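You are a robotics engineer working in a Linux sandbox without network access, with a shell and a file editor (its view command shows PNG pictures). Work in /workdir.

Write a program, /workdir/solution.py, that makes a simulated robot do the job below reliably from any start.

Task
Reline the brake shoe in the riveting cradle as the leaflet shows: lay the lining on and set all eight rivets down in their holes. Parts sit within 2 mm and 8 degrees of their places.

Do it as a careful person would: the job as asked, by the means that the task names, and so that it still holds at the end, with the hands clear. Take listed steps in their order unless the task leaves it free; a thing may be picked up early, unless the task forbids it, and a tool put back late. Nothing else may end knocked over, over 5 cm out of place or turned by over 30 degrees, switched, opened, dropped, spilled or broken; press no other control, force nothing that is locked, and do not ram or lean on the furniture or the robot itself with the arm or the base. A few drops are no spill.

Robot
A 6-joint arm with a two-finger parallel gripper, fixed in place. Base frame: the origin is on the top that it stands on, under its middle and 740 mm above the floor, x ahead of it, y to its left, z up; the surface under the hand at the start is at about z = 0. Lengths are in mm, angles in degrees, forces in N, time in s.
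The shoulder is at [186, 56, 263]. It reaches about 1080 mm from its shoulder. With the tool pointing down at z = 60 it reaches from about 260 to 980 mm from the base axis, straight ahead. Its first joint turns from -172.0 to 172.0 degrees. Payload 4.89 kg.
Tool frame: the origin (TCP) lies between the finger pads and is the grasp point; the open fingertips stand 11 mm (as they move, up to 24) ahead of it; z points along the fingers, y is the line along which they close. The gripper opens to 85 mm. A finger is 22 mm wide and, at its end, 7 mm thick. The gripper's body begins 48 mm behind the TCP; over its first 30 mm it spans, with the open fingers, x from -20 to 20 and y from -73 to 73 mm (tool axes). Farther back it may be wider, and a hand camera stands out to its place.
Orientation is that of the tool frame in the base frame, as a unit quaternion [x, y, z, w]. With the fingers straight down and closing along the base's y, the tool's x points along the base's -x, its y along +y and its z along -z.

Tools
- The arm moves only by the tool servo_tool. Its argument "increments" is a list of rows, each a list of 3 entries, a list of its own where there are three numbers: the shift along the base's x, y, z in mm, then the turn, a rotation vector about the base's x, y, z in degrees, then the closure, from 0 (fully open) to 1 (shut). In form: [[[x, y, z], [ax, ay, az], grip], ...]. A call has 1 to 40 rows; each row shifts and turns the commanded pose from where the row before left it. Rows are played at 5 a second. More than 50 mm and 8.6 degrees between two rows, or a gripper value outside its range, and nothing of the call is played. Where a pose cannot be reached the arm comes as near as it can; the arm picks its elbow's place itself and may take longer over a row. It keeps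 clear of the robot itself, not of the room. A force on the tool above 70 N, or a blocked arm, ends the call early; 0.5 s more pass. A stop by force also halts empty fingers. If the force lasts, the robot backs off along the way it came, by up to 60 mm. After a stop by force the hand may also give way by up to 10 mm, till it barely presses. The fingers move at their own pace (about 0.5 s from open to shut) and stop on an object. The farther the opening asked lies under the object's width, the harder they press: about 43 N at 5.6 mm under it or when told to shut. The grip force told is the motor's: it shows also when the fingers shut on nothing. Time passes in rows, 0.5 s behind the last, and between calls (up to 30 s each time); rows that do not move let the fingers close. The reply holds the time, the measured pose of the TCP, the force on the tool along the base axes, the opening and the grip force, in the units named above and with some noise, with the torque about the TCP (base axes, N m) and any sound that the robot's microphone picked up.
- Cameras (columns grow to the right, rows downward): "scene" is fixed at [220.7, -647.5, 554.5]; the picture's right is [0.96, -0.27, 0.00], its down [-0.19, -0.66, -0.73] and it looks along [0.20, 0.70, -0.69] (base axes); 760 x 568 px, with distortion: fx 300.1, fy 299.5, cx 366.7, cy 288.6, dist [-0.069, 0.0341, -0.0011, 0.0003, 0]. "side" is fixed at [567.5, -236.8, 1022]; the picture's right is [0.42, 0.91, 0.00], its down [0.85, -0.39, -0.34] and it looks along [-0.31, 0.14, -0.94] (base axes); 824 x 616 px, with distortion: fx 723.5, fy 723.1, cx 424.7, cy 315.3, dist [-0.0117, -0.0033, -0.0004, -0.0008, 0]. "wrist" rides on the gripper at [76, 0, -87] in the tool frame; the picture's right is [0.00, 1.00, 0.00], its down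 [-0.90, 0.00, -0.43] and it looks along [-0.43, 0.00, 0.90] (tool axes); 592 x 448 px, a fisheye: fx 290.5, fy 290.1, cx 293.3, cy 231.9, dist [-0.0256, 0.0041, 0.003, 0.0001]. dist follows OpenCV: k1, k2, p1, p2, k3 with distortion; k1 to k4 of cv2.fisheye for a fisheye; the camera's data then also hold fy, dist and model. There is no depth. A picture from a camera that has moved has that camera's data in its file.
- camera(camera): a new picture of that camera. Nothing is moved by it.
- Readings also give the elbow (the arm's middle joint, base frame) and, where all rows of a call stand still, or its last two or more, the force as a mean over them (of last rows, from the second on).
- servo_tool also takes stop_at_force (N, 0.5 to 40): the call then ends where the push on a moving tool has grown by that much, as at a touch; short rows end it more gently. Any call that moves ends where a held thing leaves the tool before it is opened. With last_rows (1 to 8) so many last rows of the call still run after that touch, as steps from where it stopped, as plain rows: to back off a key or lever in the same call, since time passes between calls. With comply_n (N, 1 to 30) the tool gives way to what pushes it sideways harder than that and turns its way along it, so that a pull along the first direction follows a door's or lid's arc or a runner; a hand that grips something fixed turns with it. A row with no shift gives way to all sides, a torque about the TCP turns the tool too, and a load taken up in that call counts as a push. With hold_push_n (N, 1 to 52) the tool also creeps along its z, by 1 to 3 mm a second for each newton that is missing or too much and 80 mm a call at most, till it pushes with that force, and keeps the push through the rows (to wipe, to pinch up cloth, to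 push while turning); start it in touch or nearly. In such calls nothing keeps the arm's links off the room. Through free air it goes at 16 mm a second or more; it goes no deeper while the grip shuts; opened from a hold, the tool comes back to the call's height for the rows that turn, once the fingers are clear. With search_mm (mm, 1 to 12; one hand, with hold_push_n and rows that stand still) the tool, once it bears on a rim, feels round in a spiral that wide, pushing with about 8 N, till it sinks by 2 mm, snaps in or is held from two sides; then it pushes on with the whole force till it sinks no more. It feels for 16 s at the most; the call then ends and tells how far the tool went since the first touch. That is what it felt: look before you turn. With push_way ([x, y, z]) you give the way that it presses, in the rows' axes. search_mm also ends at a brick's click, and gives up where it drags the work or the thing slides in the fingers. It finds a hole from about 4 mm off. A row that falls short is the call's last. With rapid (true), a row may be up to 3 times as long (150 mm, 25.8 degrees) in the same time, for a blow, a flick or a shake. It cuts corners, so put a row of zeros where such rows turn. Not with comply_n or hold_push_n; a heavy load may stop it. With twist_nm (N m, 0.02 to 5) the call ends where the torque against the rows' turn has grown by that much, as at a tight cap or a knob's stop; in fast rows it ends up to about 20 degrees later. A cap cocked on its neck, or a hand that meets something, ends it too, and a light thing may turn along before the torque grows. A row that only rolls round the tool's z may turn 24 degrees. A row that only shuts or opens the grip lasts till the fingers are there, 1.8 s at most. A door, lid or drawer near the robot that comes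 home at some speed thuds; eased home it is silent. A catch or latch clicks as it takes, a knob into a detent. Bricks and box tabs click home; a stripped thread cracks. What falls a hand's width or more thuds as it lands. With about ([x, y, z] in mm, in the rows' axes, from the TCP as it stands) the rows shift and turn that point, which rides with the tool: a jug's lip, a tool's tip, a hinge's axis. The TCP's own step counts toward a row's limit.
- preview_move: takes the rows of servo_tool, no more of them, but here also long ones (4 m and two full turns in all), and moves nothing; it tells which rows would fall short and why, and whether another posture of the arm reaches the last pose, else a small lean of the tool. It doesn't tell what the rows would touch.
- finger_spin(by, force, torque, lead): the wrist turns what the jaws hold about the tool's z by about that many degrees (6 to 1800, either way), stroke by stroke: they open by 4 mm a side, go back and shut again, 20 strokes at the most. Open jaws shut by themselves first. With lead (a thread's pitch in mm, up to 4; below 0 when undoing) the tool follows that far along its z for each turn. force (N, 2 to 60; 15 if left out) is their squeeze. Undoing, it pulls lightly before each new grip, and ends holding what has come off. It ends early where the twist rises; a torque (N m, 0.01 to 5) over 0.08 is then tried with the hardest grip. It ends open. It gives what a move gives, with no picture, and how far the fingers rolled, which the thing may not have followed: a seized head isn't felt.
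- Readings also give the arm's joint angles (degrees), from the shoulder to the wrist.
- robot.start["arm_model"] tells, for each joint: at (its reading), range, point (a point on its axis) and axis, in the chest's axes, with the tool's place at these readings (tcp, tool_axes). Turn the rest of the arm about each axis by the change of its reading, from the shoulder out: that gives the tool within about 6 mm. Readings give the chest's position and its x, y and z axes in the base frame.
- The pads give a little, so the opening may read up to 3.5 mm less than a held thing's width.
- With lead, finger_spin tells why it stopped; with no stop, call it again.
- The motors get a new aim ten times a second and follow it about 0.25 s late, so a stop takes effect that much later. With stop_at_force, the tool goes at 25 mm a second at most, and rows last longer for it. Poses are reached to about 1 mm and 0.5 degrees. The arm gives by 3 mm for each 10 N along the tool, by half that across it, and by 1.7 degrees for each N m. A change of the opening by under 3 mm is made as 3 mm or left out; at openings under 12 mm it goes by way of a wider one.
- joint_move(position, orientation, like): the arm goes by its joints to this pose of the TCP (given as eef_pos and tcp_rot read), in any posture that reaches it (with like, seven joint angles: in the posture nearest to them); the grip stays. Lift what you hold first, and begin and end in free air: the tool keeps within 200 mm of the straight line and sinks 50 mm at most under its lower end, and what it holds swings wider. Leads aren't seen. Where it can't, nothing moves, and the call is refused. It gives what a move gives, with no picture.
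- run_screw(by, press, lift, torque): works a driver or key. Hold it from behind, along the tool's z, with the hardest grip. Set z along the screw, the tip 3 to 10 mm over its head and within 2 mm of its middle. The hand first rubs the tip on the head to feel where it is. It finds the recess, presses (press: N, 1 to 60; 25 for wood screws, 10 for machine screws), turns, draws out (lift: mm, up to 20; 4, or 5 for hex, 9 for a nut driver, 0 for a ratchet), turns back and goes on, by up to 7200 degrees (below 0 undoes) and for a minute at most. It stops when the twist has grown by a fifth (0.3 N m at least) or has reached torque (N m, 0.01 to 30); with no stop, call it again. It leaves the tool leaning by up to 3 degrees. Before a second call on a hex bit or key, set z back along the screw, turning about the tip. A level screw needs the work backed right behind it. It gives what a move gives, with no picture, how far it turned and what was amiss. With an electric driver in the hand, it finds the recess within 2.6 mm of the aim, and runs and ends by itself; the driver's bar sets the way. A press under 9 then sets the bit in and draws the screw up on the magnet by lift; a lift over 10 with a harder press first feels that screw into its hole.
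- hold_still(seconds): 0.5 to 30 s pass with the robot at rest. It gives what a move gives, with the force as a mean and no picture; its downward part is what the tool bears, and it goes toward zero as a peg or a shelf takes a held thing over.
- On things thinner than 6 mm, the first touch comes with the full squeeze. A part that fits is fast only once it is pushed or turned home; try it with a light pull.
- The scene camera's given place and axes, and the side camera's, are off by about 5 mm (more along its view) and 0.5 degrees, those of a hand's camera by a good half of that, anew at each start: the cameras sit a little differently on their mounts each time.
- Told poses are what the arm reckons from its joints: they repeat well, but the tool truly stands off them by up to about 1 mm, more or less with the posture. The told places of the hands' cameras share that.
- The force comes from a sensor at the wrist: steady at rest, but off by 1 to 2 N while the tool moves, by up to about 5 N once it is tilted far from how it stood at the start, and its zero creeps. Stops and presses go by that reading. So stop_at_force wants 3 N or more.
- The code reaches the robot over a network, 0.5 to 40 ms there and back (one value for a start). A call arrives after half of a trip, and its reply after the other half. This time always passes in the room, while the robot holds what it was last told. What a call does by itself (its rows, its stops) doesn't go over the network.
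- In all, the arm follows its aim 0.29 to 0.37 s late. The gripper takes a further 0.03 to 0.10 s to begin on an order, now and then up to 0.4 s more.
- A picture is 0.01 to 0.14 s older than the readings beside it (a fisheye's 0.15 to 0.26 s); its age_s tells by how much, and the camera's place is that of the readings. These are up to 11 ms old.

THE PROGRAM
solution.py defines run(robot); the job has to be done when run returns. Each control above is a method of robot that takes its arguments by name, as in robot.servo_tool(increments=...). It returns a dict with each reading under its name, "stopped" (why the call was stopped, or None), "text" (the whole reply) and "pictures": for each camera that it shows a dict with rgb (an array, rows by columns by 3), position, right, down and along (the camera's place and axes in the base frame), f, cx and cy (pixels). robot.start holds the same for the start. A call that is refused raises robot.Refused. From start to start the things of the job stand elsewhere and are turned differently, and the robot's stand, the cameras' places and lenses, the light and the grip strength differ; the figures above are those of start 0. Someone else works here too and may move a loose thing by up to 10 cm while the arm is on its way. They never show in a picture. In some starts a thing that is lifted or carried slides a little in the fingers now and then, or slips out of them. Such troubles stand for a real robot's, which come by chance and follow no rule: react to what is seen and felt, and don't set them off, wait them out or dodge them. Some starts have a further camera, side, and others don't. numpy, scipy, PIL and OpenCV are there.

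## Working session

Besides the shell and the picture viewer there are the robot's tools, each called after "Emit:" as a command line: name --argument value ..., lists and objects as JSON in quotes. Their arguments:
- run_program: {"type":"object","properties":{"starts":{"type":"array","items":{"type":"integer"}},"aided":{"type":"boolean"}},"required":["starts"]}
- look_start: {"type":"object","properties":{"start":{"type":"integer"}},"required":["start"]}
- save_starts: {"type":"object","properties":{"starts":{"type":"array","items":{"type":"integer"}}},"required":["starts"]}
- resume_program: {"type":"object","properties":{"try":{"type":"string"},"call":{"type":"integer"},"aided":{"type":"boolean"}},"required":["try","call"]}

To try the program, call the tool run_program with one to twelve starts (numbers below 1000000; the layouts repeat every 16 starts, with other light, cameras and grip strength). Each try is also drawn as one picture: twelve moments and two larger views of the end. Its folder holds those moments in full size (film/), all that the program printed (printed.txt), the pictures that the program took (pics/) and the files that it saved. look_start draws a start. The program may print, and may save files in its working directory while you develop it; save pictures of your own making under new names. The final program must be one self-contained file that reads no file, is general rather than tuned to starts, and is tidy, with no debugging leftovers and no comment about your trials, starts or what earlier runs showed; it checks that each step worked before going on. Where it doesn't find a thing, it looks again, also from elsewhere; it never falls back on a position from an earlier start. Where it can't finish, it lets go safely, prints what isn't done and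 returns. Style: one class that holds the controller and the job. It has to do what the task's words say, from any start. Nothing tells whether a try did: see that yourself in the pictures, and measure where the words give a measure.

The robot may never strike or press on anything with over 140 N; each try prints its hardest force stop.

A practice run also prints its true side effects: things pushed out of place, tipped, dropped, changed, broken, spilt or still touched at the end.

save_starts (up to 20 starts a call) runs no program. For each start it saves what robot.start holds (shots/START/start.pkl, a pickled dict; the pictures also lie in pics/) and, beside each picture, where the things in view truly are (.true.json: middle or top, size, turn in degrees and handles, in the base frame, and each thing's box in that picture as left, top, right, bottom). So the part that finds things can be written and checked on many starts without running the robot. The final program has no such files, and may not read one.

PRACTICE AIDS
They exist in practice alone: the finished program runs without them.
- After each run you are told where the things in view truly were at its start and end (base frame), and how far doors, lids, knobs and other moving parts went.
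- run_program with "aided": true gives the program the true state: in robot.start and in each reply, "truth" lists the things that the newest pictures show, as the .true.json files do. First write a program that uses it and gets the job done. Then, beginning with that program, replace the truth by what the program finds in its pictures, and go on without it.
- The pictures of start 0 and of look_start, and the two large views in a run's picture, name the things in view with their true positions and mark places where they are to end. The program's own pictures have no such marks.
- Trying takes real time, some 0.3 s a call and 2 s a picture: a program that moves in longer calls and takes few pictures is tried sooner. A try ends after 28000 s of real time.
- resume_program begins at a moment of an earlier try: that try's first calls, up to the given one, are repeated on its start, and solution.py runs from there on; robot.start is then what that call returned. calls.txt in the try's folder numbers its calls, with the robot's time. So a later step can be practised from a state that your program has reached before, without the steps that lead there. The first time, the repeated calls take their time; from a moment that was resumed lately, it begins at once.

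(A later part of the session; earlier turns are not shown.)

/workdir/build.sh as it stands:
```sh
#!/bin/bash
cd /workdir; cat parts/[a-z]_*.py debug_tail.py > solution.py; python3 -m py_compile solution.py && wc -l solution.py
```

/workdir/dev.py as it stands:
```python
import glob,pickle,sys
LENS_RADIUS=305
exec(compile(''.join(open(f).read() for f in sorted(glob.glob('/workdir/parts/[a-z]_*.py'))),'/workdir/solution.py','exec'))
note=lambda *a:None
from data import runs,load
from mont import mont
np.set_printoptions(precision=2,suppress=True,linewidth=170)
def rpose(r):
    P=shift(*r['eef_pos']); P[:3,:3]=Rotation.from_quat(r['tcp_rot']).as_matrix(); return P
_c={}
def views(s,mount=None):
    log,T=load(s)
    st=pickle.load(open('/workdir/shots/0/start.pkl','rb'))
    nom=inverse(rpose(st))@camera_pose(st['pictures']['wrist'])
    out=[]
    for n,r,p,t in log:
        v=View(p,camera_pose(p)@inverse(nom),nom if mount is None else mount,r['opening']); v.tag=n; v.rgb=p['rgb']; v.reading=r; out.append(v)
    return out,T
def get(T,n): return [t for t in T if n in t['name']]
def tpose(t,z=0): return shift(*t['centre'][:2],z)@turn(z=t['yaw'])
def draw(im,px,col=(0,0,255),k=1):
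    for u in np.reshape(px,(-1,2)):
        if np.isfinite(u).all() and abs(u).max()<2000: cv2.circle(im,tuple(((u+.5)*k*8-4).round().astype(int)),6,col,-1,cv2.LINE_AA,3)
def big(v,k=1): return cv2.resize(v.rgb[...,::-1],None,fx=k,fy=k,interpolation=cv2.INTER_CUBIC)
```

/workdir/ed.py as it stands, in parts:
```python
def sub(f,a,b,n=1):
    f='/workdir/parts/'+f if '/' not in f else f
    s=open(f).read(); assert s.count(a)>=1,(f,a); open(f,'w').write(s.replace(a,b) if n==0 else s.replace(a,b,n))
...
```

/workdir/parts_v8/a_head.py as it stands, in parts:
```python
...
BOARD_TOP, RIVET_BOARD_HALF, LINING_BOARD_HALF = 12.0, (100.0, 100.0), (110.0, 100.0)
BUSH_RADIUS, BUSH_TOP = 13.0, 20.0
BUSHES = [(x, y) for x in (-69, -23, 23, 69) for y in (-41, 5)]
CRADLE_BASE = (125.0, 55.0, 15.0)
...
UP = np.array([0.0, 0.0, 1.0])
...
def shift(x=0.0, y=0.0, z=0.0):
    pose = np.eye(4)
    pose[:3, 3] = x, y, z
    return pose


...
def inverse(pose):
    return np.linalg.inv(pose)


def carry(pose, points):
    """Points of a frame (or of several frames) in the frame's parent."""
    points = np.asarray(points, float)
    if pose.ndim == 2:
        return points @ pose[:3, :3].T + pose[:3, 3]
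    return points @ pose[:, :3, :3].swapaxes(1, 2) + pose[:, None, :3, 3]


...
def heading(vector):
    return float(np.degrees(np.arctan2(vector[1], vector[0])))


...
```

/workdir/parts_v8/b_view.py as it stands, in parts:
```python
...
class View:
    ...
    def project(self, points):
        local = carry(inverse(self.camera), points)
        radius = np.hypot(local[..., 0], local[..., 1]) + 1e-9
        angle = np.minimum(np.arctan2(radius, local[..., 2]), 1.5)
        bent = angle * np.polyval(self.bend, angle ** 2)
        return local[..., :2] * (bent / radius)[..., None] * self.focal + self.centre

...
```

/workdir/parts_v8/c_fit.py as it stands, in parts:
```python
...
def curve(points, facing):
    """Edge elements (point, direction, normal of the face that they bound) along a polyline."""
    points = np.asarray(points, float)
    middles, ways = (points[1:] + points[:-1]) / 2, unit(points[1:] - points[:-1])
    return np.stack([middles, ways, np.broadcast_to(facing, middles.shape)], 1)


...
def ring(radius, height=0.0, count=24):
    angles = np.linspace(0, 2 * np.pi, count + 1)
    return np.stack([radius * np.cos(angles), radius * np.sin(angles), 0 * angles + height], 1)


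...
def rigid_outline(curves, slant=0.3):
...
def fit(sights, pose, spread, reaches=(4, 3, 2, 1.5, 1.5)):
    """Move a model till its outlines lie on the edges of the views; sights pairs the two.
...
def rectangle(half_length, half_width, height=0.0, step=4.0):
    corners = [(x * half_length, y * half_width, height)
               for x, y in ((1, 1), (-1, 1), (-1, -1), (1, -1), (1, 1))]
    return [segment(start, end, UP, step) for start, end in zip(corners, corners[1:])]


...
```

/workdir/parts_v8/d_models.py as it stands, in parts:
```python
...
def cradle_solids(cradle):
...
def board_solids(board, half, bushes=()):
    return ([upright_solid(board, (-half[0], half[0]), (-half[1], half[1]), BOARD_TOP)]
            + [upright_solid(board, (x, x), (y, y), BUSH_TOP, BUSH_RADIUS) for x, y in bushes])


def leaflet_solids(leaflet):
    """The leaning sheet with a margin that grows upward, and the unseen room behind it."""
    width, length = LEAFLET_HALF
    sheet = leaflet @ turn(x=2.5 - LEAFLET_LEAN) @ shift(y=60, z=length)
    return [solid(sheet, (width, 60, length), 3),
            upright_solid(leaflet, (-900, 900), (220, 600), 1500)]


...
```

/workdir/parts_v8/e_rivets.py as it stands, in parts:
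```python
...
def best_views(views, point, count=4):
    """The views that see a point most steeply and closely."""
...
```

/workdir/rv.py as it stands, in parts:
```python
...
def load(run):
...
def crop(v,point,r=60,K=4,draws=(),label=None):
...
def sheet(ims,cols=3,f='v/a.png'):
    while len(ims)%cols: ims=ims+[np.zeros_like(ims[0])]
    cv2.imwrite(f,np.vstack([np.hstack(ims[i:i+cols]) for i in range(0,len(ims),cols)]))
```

View /workdir/v/a.png

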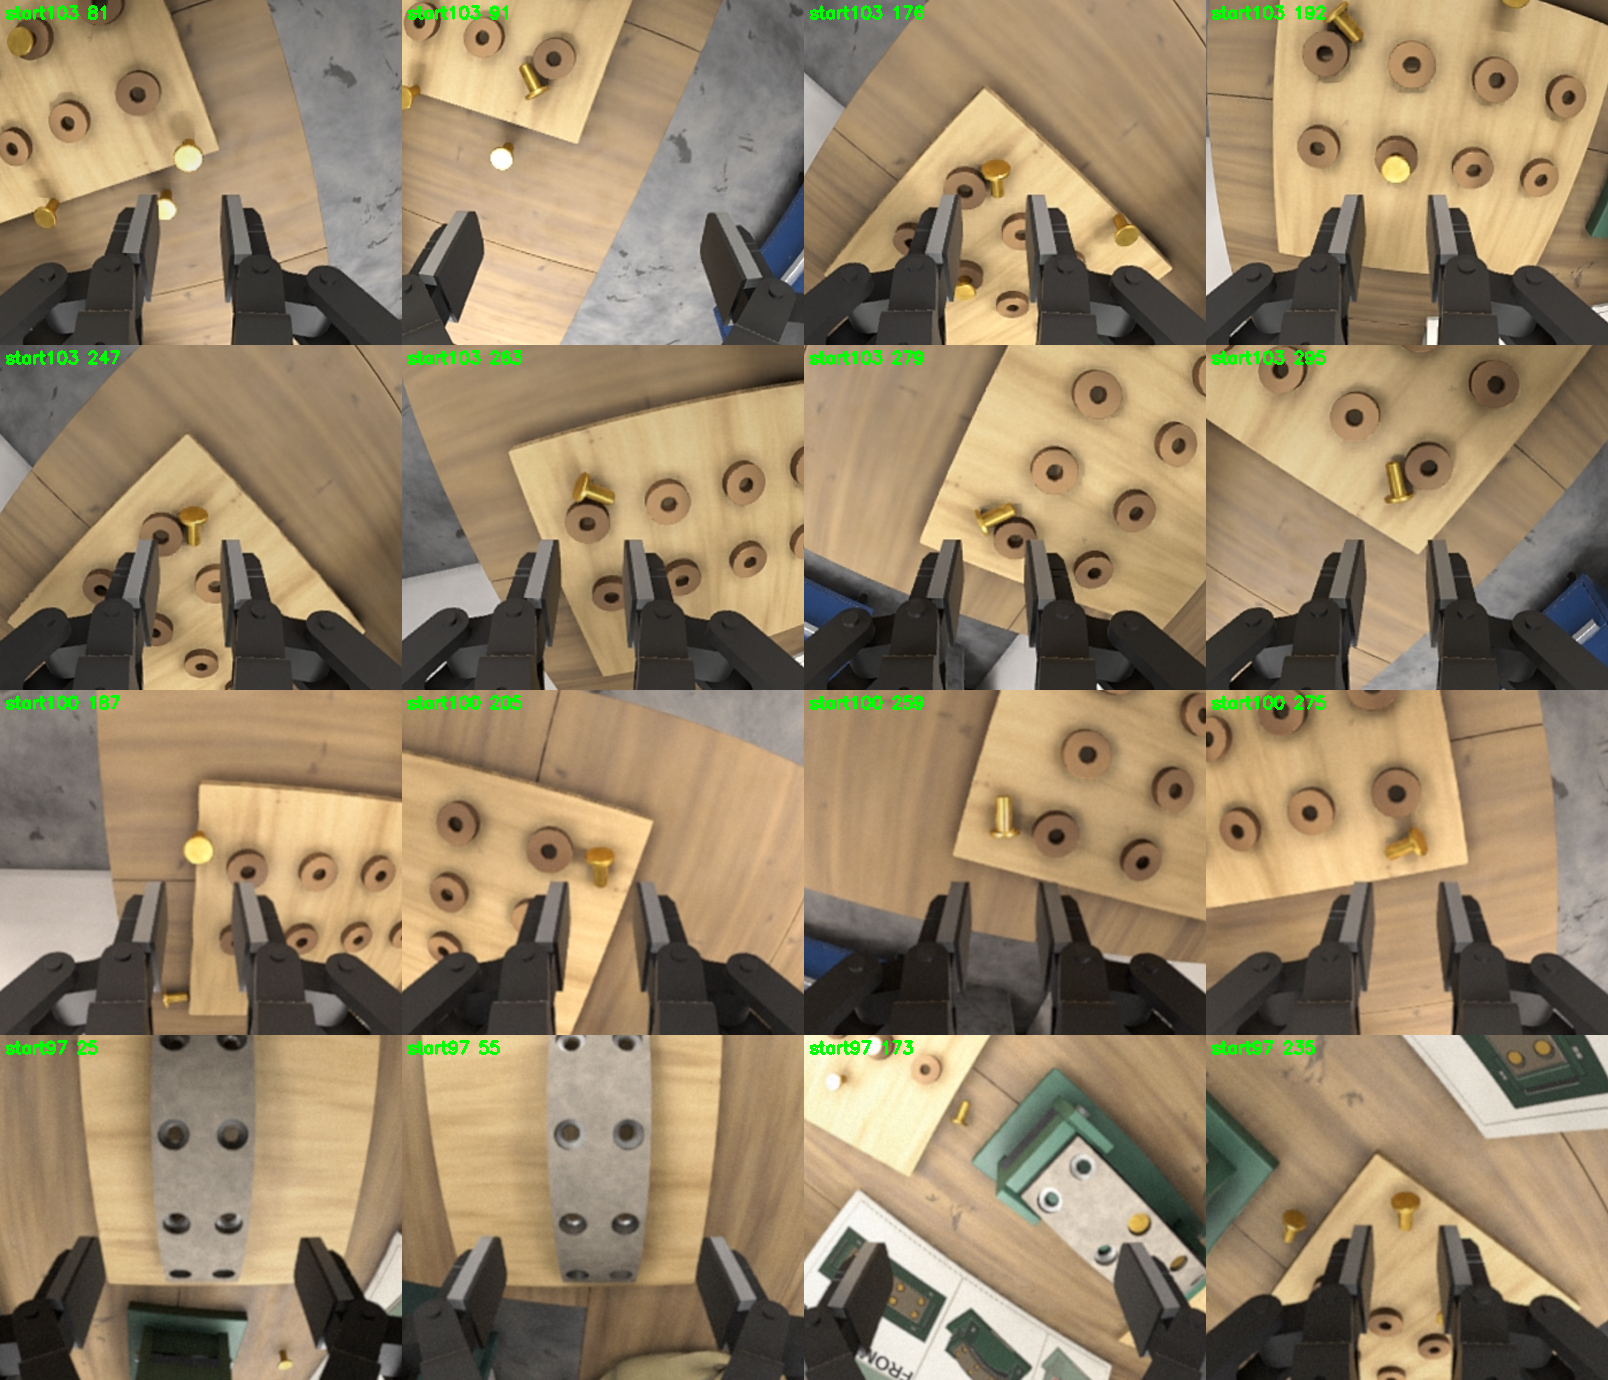

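```bash
cd /workdir && python3 - <<'E'
import sys; sys.path.insert(0,'/workdir')
from rv import *
ims=[]
for s in (84,87,82,91,80,89):
    V,K=load('038_start%d'%s)
    b,half,bushes=K['boards'][0]
    vs=[V[i] for i in range(9,17)]
    v=best_views(vs,b[:3,3],1)[0]
    pts=np.vstack([carry(b,ring(BUSH_RADIUS,BUSH_TOP,40)+(x,y,0)) for x,y in bushes]+[carry(b,np.concatenate(rectangle(*half,BOARD_TOP))[:,0])])
    ims.append(crop(v,b[:3,3],r=125,K=2,draws=[(v.project(pts),(255,0,0))],label=s))
    print(s,np.round(b[:3,3],1),round(heading(b[:3,0]),1))
sheet(ims,3)
E
```

```text
84 [ 335.4 -234.5    0. ] -92.4
87 [ 313.6 -235.9    0. ] -90.0
82 [ 325.1 -350.8    0. ] -85.8
91 [487.2  -5.1   0. ] -41.4
80 [ 342.8 -327.3    0. ] -89.7
89 [ 311.5 -342.4    0. ] -81.0
```

View /workdir/v/a.png

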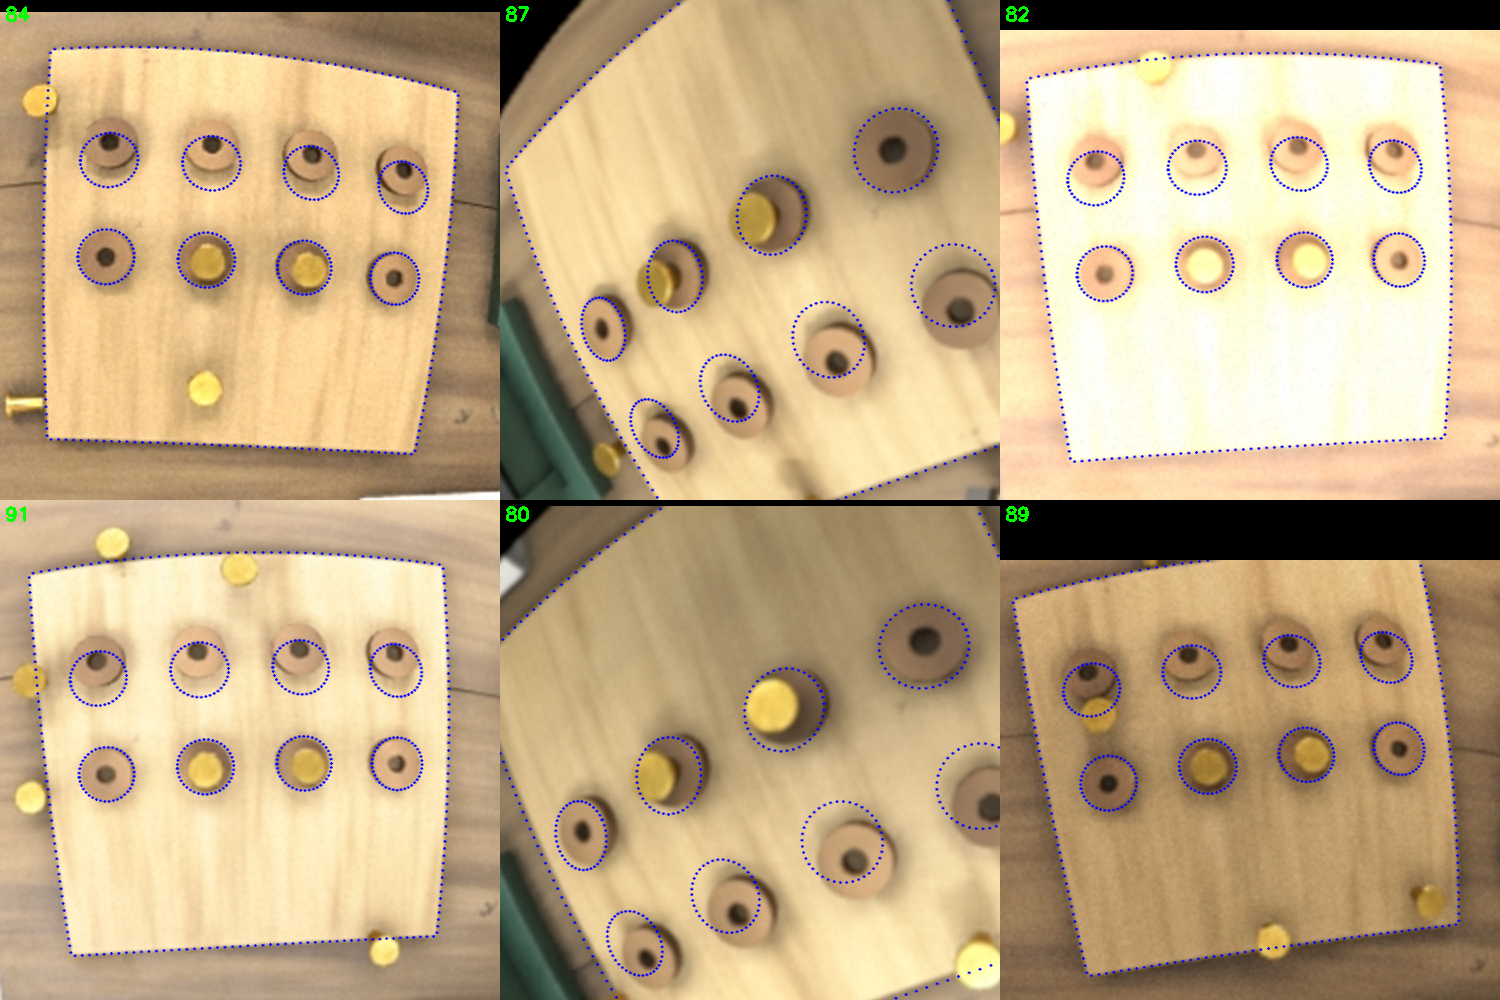

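```bash
cd /workdir && python3 - <<'E'
import sys; sys.path.insert(0,'/workdir')
from rv import *
for s in (84,87,91,80,89,86):
    V,K=load('038_start%d'%s)
    b,half,bushes=K['boards'][0]
    vs=best_views([V[i] for i in range(9,17)],b[:3,3],3)
    o=rigid_outline([curve(ring(12.5,0,32),UP),curve(ring(4.3,0,16),UP)],-2)
    res=[]
    for x,y in ((-69,-47),(-23,-47),(23,-47),(69,-47),(-69,5),(69,5)):
        p,sup=fit([(v,o) for v in vs],b@shift(x,y,20),(3,3,1,0,0,0))
        res.append(np.round(carry(inverse(b),p[:3,3]),1).tolist())
    print(s,res)
E
```

```text
84 [[-69.0, -49.8, 19.8], [-23.1, -49.7, 20.0], [23.1, -50.0, 19.4], [69.0, -49.8, 19.3], [-68.9, 5.0, 19.8], [69.1, 5.1, 19.1]]
87 [[-69.0, -49.7, 20.1], [-23.3, -49.2, 20.3], [22.7, -49.4, 20.8], [68.4, -49.3, 20.6], [-69.1, 5.2, 20.1], [68.4, 5.4, 20.3]]
91 [[-68.9, -49.7, 20.0], [-22.9, -49.7, 20.0], [23.0, -49.7, 19.8], [68.8, -49.5, 19.2], [-69.1, 5.2, 19.8], [68.8, 5.4, 19.5]]
80 [[-68.5, -49.4, 18.5], [-22.6, -49.0, 18.2], [23.7, -49.0, 18.8], [69.7, -49.2, 18.9], [-68.8, 5.6, 18.4], [69.4, 5.3, 19.3]]
89 [[-69.0, -49.5, 20.1], [-23.0, -49.5, 20.0], [23.1, -50.0, 20.2], [70.4, -49.9, 17.3], [-68.9, 6.0, 17.2], [70.0, 5.7, 17.5]]
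86 [[-68.8, -49.9, 19.6], [-22.9, -49.8, 19.9], [23.0, -49.9, 19.7], [69.2, -49.7, 18.5], [-68.9, 5.5, 18.4], [69.4, 5.3, 18.5]]
```

```bash
cd /workdir && python3 - <<'E'
from ed import *
sub('a_head.py','for y in (-41, 5)]','for y in (-50, 5)]')
E
./build.sh; head -12 dev.py; python3 - <<'E'
import sys; sys.path.insert(0,'/workdir')
from rv import *
print(BUSHES)
def edges(sol):
    P=inverse(sol[0]); h=sol[1]; pts=[]
    for a in range(3):
        o=[k for k in range(3) if k!=a]
        for s1 in (-1,1):
            for s2 in (-1,1):
                t=np.linspace(-1,1,int(h[a]/1.2)+2); q=np.zeros((len(t),3)); q[:,a]=t*h[a]; q[:,o[0]]=s1*h[o[0]]; q[:,o[1]]=s2*h[o[1]]; pts.append(q)
    return carry(P,np.vstack(pts))
ims=[]
for s in (84,89):
    V,K=load('038_start%d'%s)
    vs=[V[i] for i in range(4,17)]
    c=K['cradle']; v=V[7]
    pts=np.vstack([edges(x) for x in cradle_solids(c)[:8] if x[1][2]!=32.5])
    ims.append(crop(v,c[:3,3]-(0,0,50),r=125,K=2,draws=[(v.project(pts),(255,0,255))],label=s))
    b,half,_=K['boards'][1]; v=V[9]
    ims.append(crop(v,b[:3,3],r=125,K=2,draws=[(v.project(edges(board_solids(b,half)[0])),(255,0,255))],label=s))
    L=K['leaflet']; v=V[2]
    ims.append(cv2.resize(crop(v,carry(L,(0,20,0)),r=200,K=2,draws=[(v.project(edges(leaflet_solids(L)[0])),(255,0,255))],label=s),(500,500)))
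sheet(ims,3)
E
```

```text
1896 solution.py
import glob,pickle,sys
LENS_RADIUS=305
exec(compile(''.join(open(f).read() for f in sorted(glob.glob('/workdir/parts/[a-z]_*.py'))),'/workdir/solution.py','exec'))
note=lambda *a:None
from data import runs,load
from mont import mont
np.set_printoptions(precision=2,suppress=True,linewidth=170)
def rpose(r):
    P=shift(*r['eef_pos']); P[:3,:3]=Rotation.from_quat(r['tcp_rot']).as_matrix(); return P
_c={}
def views(s,mount=None):
    log,T=load(s)
[(-69, -50), (-69, 5), (-23, -50), (-23, 5), (23, -50), (23, 5), (69, -50), (69, 5)]
```

View /workdir/v/a.png

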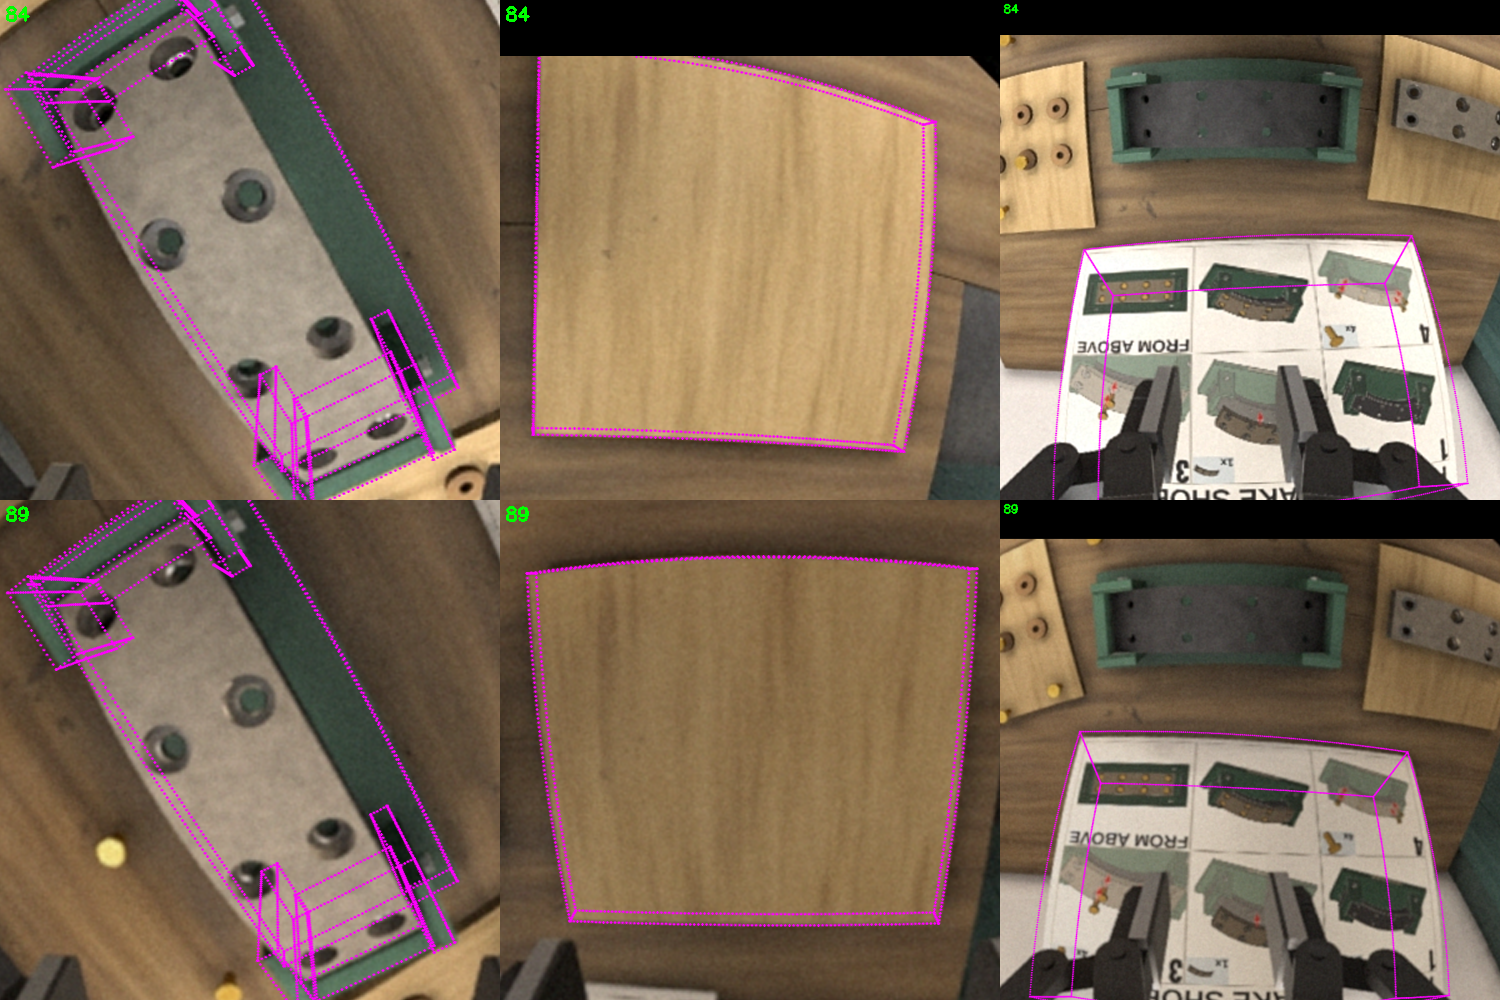

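```bash
cd /workdir && ./build.sh && echo "SEED=41" >> solution.py && cat exp/e8.py >> solution.py && cat exp/e8.py | head -40
```

```text
1896 solution.py

# rivets dropped on their way
_play3=Reliner.play; _ST={'n':0,'held':None,'rng':None}
def _play4(self,poses,*a,**k):
    if _ST['rng'] is None: _ST['rng']=np.random.default_rng(int(abs(self.robot.start['eef_pos'][0]*SEED+self.robot.start['pictures']['wrist']['f']*1000))); _ST['which']=set(_ST['rng'].choice(10,4,replace=False))
    if self.held and self.held.is_rivet() and self.held is not _ST['held'] and len(poses)>4 and np.linalg.norm(poses[-1][:2,3]-self.aim[:2,3])>50:
        _ST['held']=self.held; _ST['n']+=1
        if _ST['n']-1 in _ST['which']:
            P=list(poses); n=int(_ST['rng'].uniform(0,1)*len(P))
            while n>35: _play3(self,P[:30],rest=0); P=P[30:]; n-=30
            P=(P+[P[-1]]*3)[:n+3]; rows=self.rows(P)
            for r in rows[n:]: r[2]=0.65
            self.reading=self.robot.servo_tool(increments=rows); self.aim=self.pose()
            note('DROP',carry(inverse(self.cradle),P[n+1][:3,3])+(0,0,98))
            held=self.held; self.held=None; _play3(self,[self.aim],rest=3); self.held=held
            return _play3(self,[self.aim],rest=1)
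    return _play3(self,poses,*a,**k)
Reliner.play=_play4
_sn=Reliner.search_near
def _sn2(self,p):
    _sn(self,p); T=_VIEWS[-1][4] or []
    for t in T:
        if t['name'].endswith('rivet') and t['tilt']>35 or t['name'].endswith('rivet') and t['centre'][2]>30 and t['centre'][2] not in (92,76,77): note('TRUE',carry(inverse(self.cradle),t['centre'])+(0,0,98),t['tilt'],'found',min([np.linalg.norm(carry(r.pose,(0,0,-10.5))-t['centre']) for r in self.rivets]+[99]))
Reliner.search_near=_sn2
```

Emit:
run_program --starts '[1,2,4,6,7,9,11,13]' --aided true

```text
start 1: the program ran to its end; ended at 2202 s after 973 calls; force stops 0; side effects: none; picture: runs/040_start1/film.png
truly, at the start (base frame, mm): new brake lining middle [305.0, 244.0, 32.0], turned -83.0 degrees; brass rivet middle [225.0, -244.0, 22.0], turned -47.0 degrees; brass rivet middle [419.0, 35.0, 10.0], turned -69.0 degrees; brass rivet middle [260.0, -400.0, 22.0], turned -161.0 degrees; brass rivet middle [330.0, -275.0, 22.0], turned -81.0 degrees; brass rivet middle [209.0, -93.0, 10.0], turned 3.0 degrees; brass rivet middle [337.0, -320.0, 22.0], turned -81.0 degrees; brass rivet middle [185.0, -226.0, 10.0], turned 51.0 degrees; brass rivet middle [375.0, -288.0, 22.0], turned -79.0 degrees; lining board middle [325.0, 246.0, 6.0], turned -83.0 degrees; relining leaflet middle [569.0, -15.0, 133.0], turned -93.0 degrees; riveting cradle middle [310.0, -25.0, 49.0], turned -90.0 degrees
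truly, at the end (base frame, mm): new brake lining middle [309.0, -25.0, 89.0], turned -90.0 degrees; brass rivet middle [294.0, -99.0, 76.0], turned 30.0 degrees; brass rivet middle [269.0, -2.0, 22.0], turned -81.0 degrees; brass rivet middle [294.0, 0.0, 92.0], turned 105.0 degrees; brass rivet middle [294.0, -51.0, 92.0], turned 10.0 degrees; brass rivet middle [326.0, 0.0, 92.0], turned -56.0 degrees; brass rivet middle [326.0, 49.0, 76.0], turned -15.0 degrees; brass rivet middle [326.0, -51.0, 92.0], turned 125.0 degrees; brass rivet middle [294.0, 49.0, 76.0], turned -31.0 degrees; riveting cradle middle [310.0, -25.0, 49.0], turned -90.0 degrees; relining leaflet middle [569.0, -15.0, 133.0], turned -93.0 degrees; lining board middle [325.0, 246.0, 6.0], turned -83.0 degrees; rivet board middle [329.0, -298.0, 10.0], turned -81.0 degrees
Stopped: a rivet is not as it was seen.
Not done: 1 of the eight rivets are not set.

start 2: the program ran to its end; ended at 1593 s after 833 calls; force stops 7, the hardest at 84 N; side effects: cradle was pushed out of place; picture: runs/040_start2/film.png
truly, at the start (base frame, mm): new brake lining middle [301.0, 198.0, 32.0], turned -88.0 degrees; brass rivet middle [212.0, -173.0, 10.0], turned -42.0 degrees; brass rivet middle [419.0, -26.0, 10.0], turned -26.0 degrees; brass rivet middle [169.0, -348.0, 10.0], turned -131.0 degrees; brass rivet middle [328.0, -327.0, 22.0], turned -86.0 degrees; brass rivet middle [259.0, -469.0, 10.0], turned -105.0 degrees; brass rivet middle [332.0, -373.0, 22.0], turned -86.0 degrees; brass rivet middle [238.0, -395.0, 22.0], turned 20.0 degrees; brass rivet middle [393.0, -188.0, 10.0], turned -117.0 degrees; relining leaflet middle [560.0, -48.0, 133.0], turned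 -90.0 degrees; rivet board middle [325.0, -350.0, 10.0], turned -86.0 degrees
truly, at the end (base frame, mm): new brake lining middle [414.0, 88.0, 20.0], turned -47.0 degrees; brass rivet middle [320.0, -36.0, 88.0], turned 132.0 degrees; brass rivet middle [152.0, -147.0, 6.0], turned -58.0 degrees; brass rivet middle [351.0, 146.0, 6.0], turned -11.0 degrees; brass rivet middle [483.0, 38.0, 6.0], turned -122.0 degrees; brass rivet middle [495.0, 53.0, 6.0], turned 2.0 degrees; brass rivet middle [305.0, 188.0, 10.0], turned -36.0 degrees; brass rivet middle [466.0, 27.0, 6.0], turned -91.0 degrees; brass rivet middle [406.0, -172.0, 6.0], turned -84.0 degrees; rivet board middle [350.0, -173.0, 22.0], turned -102.0 degrees; riveting cradle middle [289.0, 62.0, 49.0], turned -67.0 degrees; relining leaflet middle [604.0, -25.0, 133.0], turned -90.0 degrees
Stopped: a rivet is not as it was seen.
Not done: 8 of the eight rivets are not set.

start 4: the program ran to its end; ended at 548 s after 336 calls; force stops 0; side effects: none; picture: runs/040_start4/film.png
truly, at the start (base frame, mm): new brake lining middle [288.0, 291.0, 32.0], turned -91.0 degrees; brass rivet middle [263.0, -330.0, 22.0], turned 175.0 degrees; brass rivet middle [399.0, -258.0, 22.0], turned 79.0 degrees; brass rivet middle [183.0, -297.0, 10.0], turned 118.0 degrees; brass rivet middle [342.0, -212.0, 22.0], turned -93.0 degrees; brass rivet middle [190.0, -222.0, 10.0], turned -162.0 degrees; brass rivet middle [340.0, -258.0, 22.0], turned -93.0 degrees; brass rivet middle [292.0, -378.0, 10.0], turned -53.0 degrees; brass rivet middle [414.0, -350.0, 6.0], turned 8.0 degrees; relining leaflet middle [562.0, 49.0, 133.0], turned -88.0 degrees; riveting cradle middle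 [310.0, 25.0, 49.0], turned -90.0 degrees
truly, at the end (base frame, mm): new brake lining middle [310.0, 25.0, 89.0], turned -90.0 degrees; brass rivet middle [294.0, -49.0, 76.0], turned -30.0 degrees; brass rivet middle [294.0, -1.0, 92.0], turned 80.0 degrees; brass rivet middle [326.0, -1.0, 92.0], turned 166.0 degrees; brass rivet middle [326.0, 99.0, 76.0], turned -10.0 degrees; brass rivet middle [326.0, 51.0, 92.0], turned -38.0 degrees; brass rivet middle [325.0, -49.0, 76.0], turned -102.0 degrees; brass rivet middle [294.0, 51.0, 92.0], turned 5.0 degrees; brass rivet middle [294.0, 99.0, 76.0], turned -127.0 degrees; riveting cradle middle [310.0, 25.0, 49.0], turned -90.0 degrees; relining leaflet middle [562.0, 49.0, 133.0], turned -88.0 degrees; rivet board middle [336.0, -234.0, 10.0], turned -93.0 degrees; lining board middle [307.0, 290.0, 6.0], turned -91.0 degrees

start 6: the program ran to its end; ended at 834 s after 520 calls; force stops 0; side effects: none; picture: runs/040_start6/film.png
truly, at the start (base frame, mm): new brake lining middle [299.0, 197.0, 32.0], turned -90.0 degrees; brass rivet middle [224.0, -109.0, 10.0], turned 146.0 degrees; brass rivet middle [406.0, -443.0, 10.0], turned -170.0 degrees; brass rivet middle [210.0, -212.0, 10.0], turned 100.0 degrees; brass rivet middle [320.0, -312.0, 22.0], turned -90.0 degrees; brass rivet middle [304.0, -230.0, 10.0], turned -151.0 degrees; brass rivet middle [320.0, -358.0, 22.0], turned -90.0 degrees; brass rivet middle [303.0, -430.0, 22.0], turned -108.0 degrees; brass rivet middle [404.0, -158.0, 10.0], turned 147.0 degrees; relining leaflet middle [570.0, -42.0, 133.0], turned -93.0 degrees; lining board middle [319.0, 197.0, 6.0], turned -90.0 degrees; riveting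 cradle middle [310.0, -75.0, 49.0], turned -90.0 degrees
truly, at the end (base frame, mm): new brake lining middle [311.0, -75.0, 89.0], turned -90.0 degrees; brass rivet middle [326.0, -1.0, 76.0], turned 53.0 degrees; brass rivet middle [295.0, -101.0, 92.0], turned 147.0 degrees; brass rivet middle [326.0, -101.0, 92.0], turned 101.0 degrees; brass rivet middle [295.0, -1.0, 76.0], turned 102.0 degrees; brass rivet middle [326.0, -50.0, 92.0], turned -146.0 degrees; brass rivet middle [295.0, -50.0, 92.0], turned -85.0 degrees; brass rivet middle [326.0, -149.0, 76.0], turned -31.0 degrees; brass rivet middle [295.0, -149.0, 76.0], turned -170.0 degrees; riveting cradle middle [310.0, -75.0, 49.0], turned -90.0 degrees; rivet board middle [315.0, -335.0, 10.0], turned -90.0 degrees; relining leaflet middle [570.0, -42.0, 133.0], turned -93.0 degrees; lining board middle [319.0, 197.0, 6.0], turned -90.0 degrees

start 7: the program ran to its end; ended at 719 s after 407 calls; force stops 0; side effects: none; picture: runs/040_start7/film.png
truly, at the start (base frame, mm): new brake lining middle [295.0, 285.0, 32.0], turned -90.0 degrees; brass rivet middle [272.0, -127.0, 10.0], turned 100.0 degrees; brass rivet middle [400.0, -289.0, 22.0], turned 125.0 degrees; brass rivet middle [225.0, -319.0, 22.0], turned 106.0 degrees; brass rivet middle [320.0, -212.0, 22.0], turned -90.0 degrees; brass rivet middle [192.0, -290.0, 10.0], turned 15.0 degrees; brass rivet middle [320.0, -258.0, 22.0], turned -90.0 degrees; brass rivet middle [217.0, -216.0, 22.0], turned -145.0 degrees; brass rivet middle [394.0, -18.0, 10.0], turned 151.0 degrees; relining leaflet middle [557.0, 12.0, 133.0], turned -84.0 degrees; riveting cradle middle [310.0, 25.0, 49.0], turned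 -90.0 degrees; lining board middle [315.0, 285.0, 6.0], turned -90.0 degrees
truly, at the end (base frame, mm): new brake lining middle [310.0, 25.0, 89.0], turned -90.0 degrees; brass rivet middle [294.0, -1.0, 92.0], turned 102.0 degrees; brass rivet middle [294.0, 99.0, 76.0], turned -102.0 degrees; brass rivet middle [294.0, 51.0, 92.0], turned -125.0 degrees; brass rivet middle [326.0, 99.0, 76.0], turned -102.0 degrees; brass rivet middle [326.0, 0.0, 92.0], turned 53.0 degrees; brass rivet middle [294.0, -49.0, 76.0], turned 10.0 degrees; brass rivet middle [326.0, 51.0, 92.0], turned -12.0 degrees; brass rivet middle [326.0, -49.0, 76.0], turned -11.0 degrees; riveting cradle middle [310.0, 25.0, 49.0], turned -90.0 degrees; relining leaflet middle [557.0, 12.0, 133.0], turned -84.0 degrees; rivet board middle [315.0, -235.0, 10.0], turned -90.0 degrees; lining board middle [315.0, 285.0, 6.0], turned -90.0 degrees

start 9: the program ran to its end; ended at 697 s after 413 calls; force stops 0; side effects: none; picture: runs/040_start9/film.png
truly, at the start (base frame, mm): new brake lining middle [291.0, 202.0, 32.0], turned -90.0 degrees; brass rivet middle [205.0, -390.0, 6.0], turned 109.0 degrees; brass rivet middle [379.0, -256.0, 22.0], turned 47.0 degrees; brass rivet middle [296.0, -412.0, 22.0], turned 161.0 degrees; brass rivet middle [314.0, -319.0, 22.0], turned -81.0 degrees; brass rivet middle [215.0, -199.0, 10.0], turned 29.0 degrees; brass rivet middle [321.0, -364.0, 22.0], turned -81.0 degrees; brass rivet middle [211.0, -89.0, 10.0], turned -59.0 degrees; brass rivet middle [402.0, -333.0, 22.0], turned -132.0 degrees; rivet board middle [312.0, -342.0, 10.0], turned -81.0 degrees
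truly, at the end (base frame, mm): new brake lining middle [310.0, -75.0, 89.0], turned -90.0 degrees; brass rivet middle [294.0, -149.0, 76.0], turned -161.0 degrees; brass rivet middle [326.0, -50.0, 92.0], turned 90.0 degrees; brass rivet middle [326.0, -1.0, 76.0], turned 53.0 degrees; brass rivet middle [294.0, -50.0, 92.0], turned -54.0 degrees; brass rivet middle [294.0, -1.0, 76.0], turned -149.0 degrees; brass rivet middle [326.0, -101.0, 92.0], turned 48.0 degrees; brass rivet middle [326.0, -149.0, 76.0], turned 102.0 degrees; brass rivet middle [294.0, -101.0, 92.0], turned -164.0 degrees; riveting cradle middle [310.0, -75.0, 49.0], turned -90.0 degrees; relining leaflet middle [556.0, -38.0, 133.0], turned -93.0 degrees; rivet board middle [312.0, -342.0, 10.0], turned -81.0 degrees; lining board middle [311.0, 202.0, 6.0], turned -90.0 degrees

start 11: the program ran to its end; ended at 950 s after 523 calls; force stops 0; side effects: none; picture: runs/040_start11/film.png
truly, at the start (base frame, mm): new brake lining middle [53.0, 356.0, 32.0], turned -45.0 degrees; brass rivet middle [195.0, 109.0, 10.0], turned 122.0 degrees; brass rivet middle [576.0, -66.0, 10.0], turned 143.0 degrees; brass rivet middle [532.0, -102.0, 22.0], turned -16.0 degrees; brass rivet middle [474.0, 14.0, 22.0], turned -41.0 degrees; brass rivet middle [433.0, -72.0, 22.0], turned -133.0 degrees; brass rivet middle [508.0, -16.0, 22.0], turned -41.0 degrees; brass rivet middle [460.0, -124.0, 10.0], turned -52.0 degrees; brass rivet middle [505.0, 111.0, 22.0], turned -52.0 degrees; rivet board middle [488.0, -4.0, 10.0], turned -41.0 degrees
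truly, at the end (base frame, mm): new brake lining middle [272.0, 167.0, 89.0], turned -45.0 degrees; brass rivet middle [209.0, 207.0, 76.0], turned -125.0 degrees; brass rivet middle [313.0, 103.0, 77.0], turned 147.0 degrees; brass rivet middle [335.0, 125.0, 77.0], turned -170.0 degrees; brass rivet middle [243.0, 173.0, 92.0], turned -24.0 degrees; brass rivet middle [279.0, 137.0, 92.0], turned -117.0 degrees; brass rivet middle [301.0, 160.0, 92.0], turned -19.0 degrees; brass rivet middle [231.0, 230.0, 76.0], turned -32.0 degrees; brass rivet middle [265.0, 196.0, 92.0], turned -25.0 degrees; riveting cradle middle [272.0, 166.0, 49.0], turned -45.0 degrees; relining leaflet middle [435.0, 384.0, 133.0], turned -45.0 degrees; rivet board middle [488.0, -4.0, 10.0], turned -41.0 degrees; lining board middle [64.0, 373.0, 6.0], turned -45.0 degrees

start 13: the program ran to its end; ended at 643 s after 362 calls; force stops 0; side effects: none; picture: runs/040_start13/film.png
truly, at the start (base frame, mm): new brake lining middle [289.0, 286.0, 32.0], turned -88.0 degrees; brass rivet middle [233.0, -239.0, 22.0], turned -115.0 degrees; brass rivet middle [399.0, -71.0, 10.0], turned 22.0 degrees; brass rivet middle [189.0, -294.0, 10.0], turned -157.0 degrees; brass rivet middle [320.0, -212.0, 22.0], turned -90.0 degrees; brass rivet middle [225.0, -106.0, 10.0], turned 37.0 degrees; brass rivet middle [320.0, -258.0, 22.0], turned -90.0 degrees; brass rivet middle [213.0, -33.0, 10.0], turned -143.0 degrees; brass rivet middle [357.0, -378.0, 10.0], turned 98.0 degrees; rivet board middle [315.0, -235.0, 10.0], turned -90.0 degrees; relining leaflet middle [575.0, 20.0, 133.0], turned -91.0 degrees
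truly, at the end (base frame, mm): new brake lining middle [310.0, 25.0, 89.0], turned -90.0 degrees; brass rivet middle [294.0, -49.0, 77.0], turned 78.0 degrees; brass rivet middle [325.0, -49.0, 77.0], turned 170.0 degrees; brass rivet middle [325.0, 99.0, 76.0], turned 26.0 degrees; brass rivet middle [325.0, 0.0, 92.0], turned -54.0 degrees; brass rivet middle [294.0, 0.0, 92.0], turned 32.0 degrees; brass rivet middle [294.0, 99.0, 76.0], turned -103.0 degrees; brass rivet middle [325.0, 51.0, 92.0], turned 156.0 degrees; brass rivet middle [294.0, 51.0, 92.0], turned 147.0 degrees; riveting cradle middle [310.0, 25.0, 49.0], turned -90.0 degrees; rivet board middle [315.0, -235.0, 10.0], turned -90.0 degrees; relining leaflet middle [575.0, 20.0, 133.0], turned -91.0 degrees; lining board middle [309.0, 287.0, 6.0], turned -88.0 degrees
```

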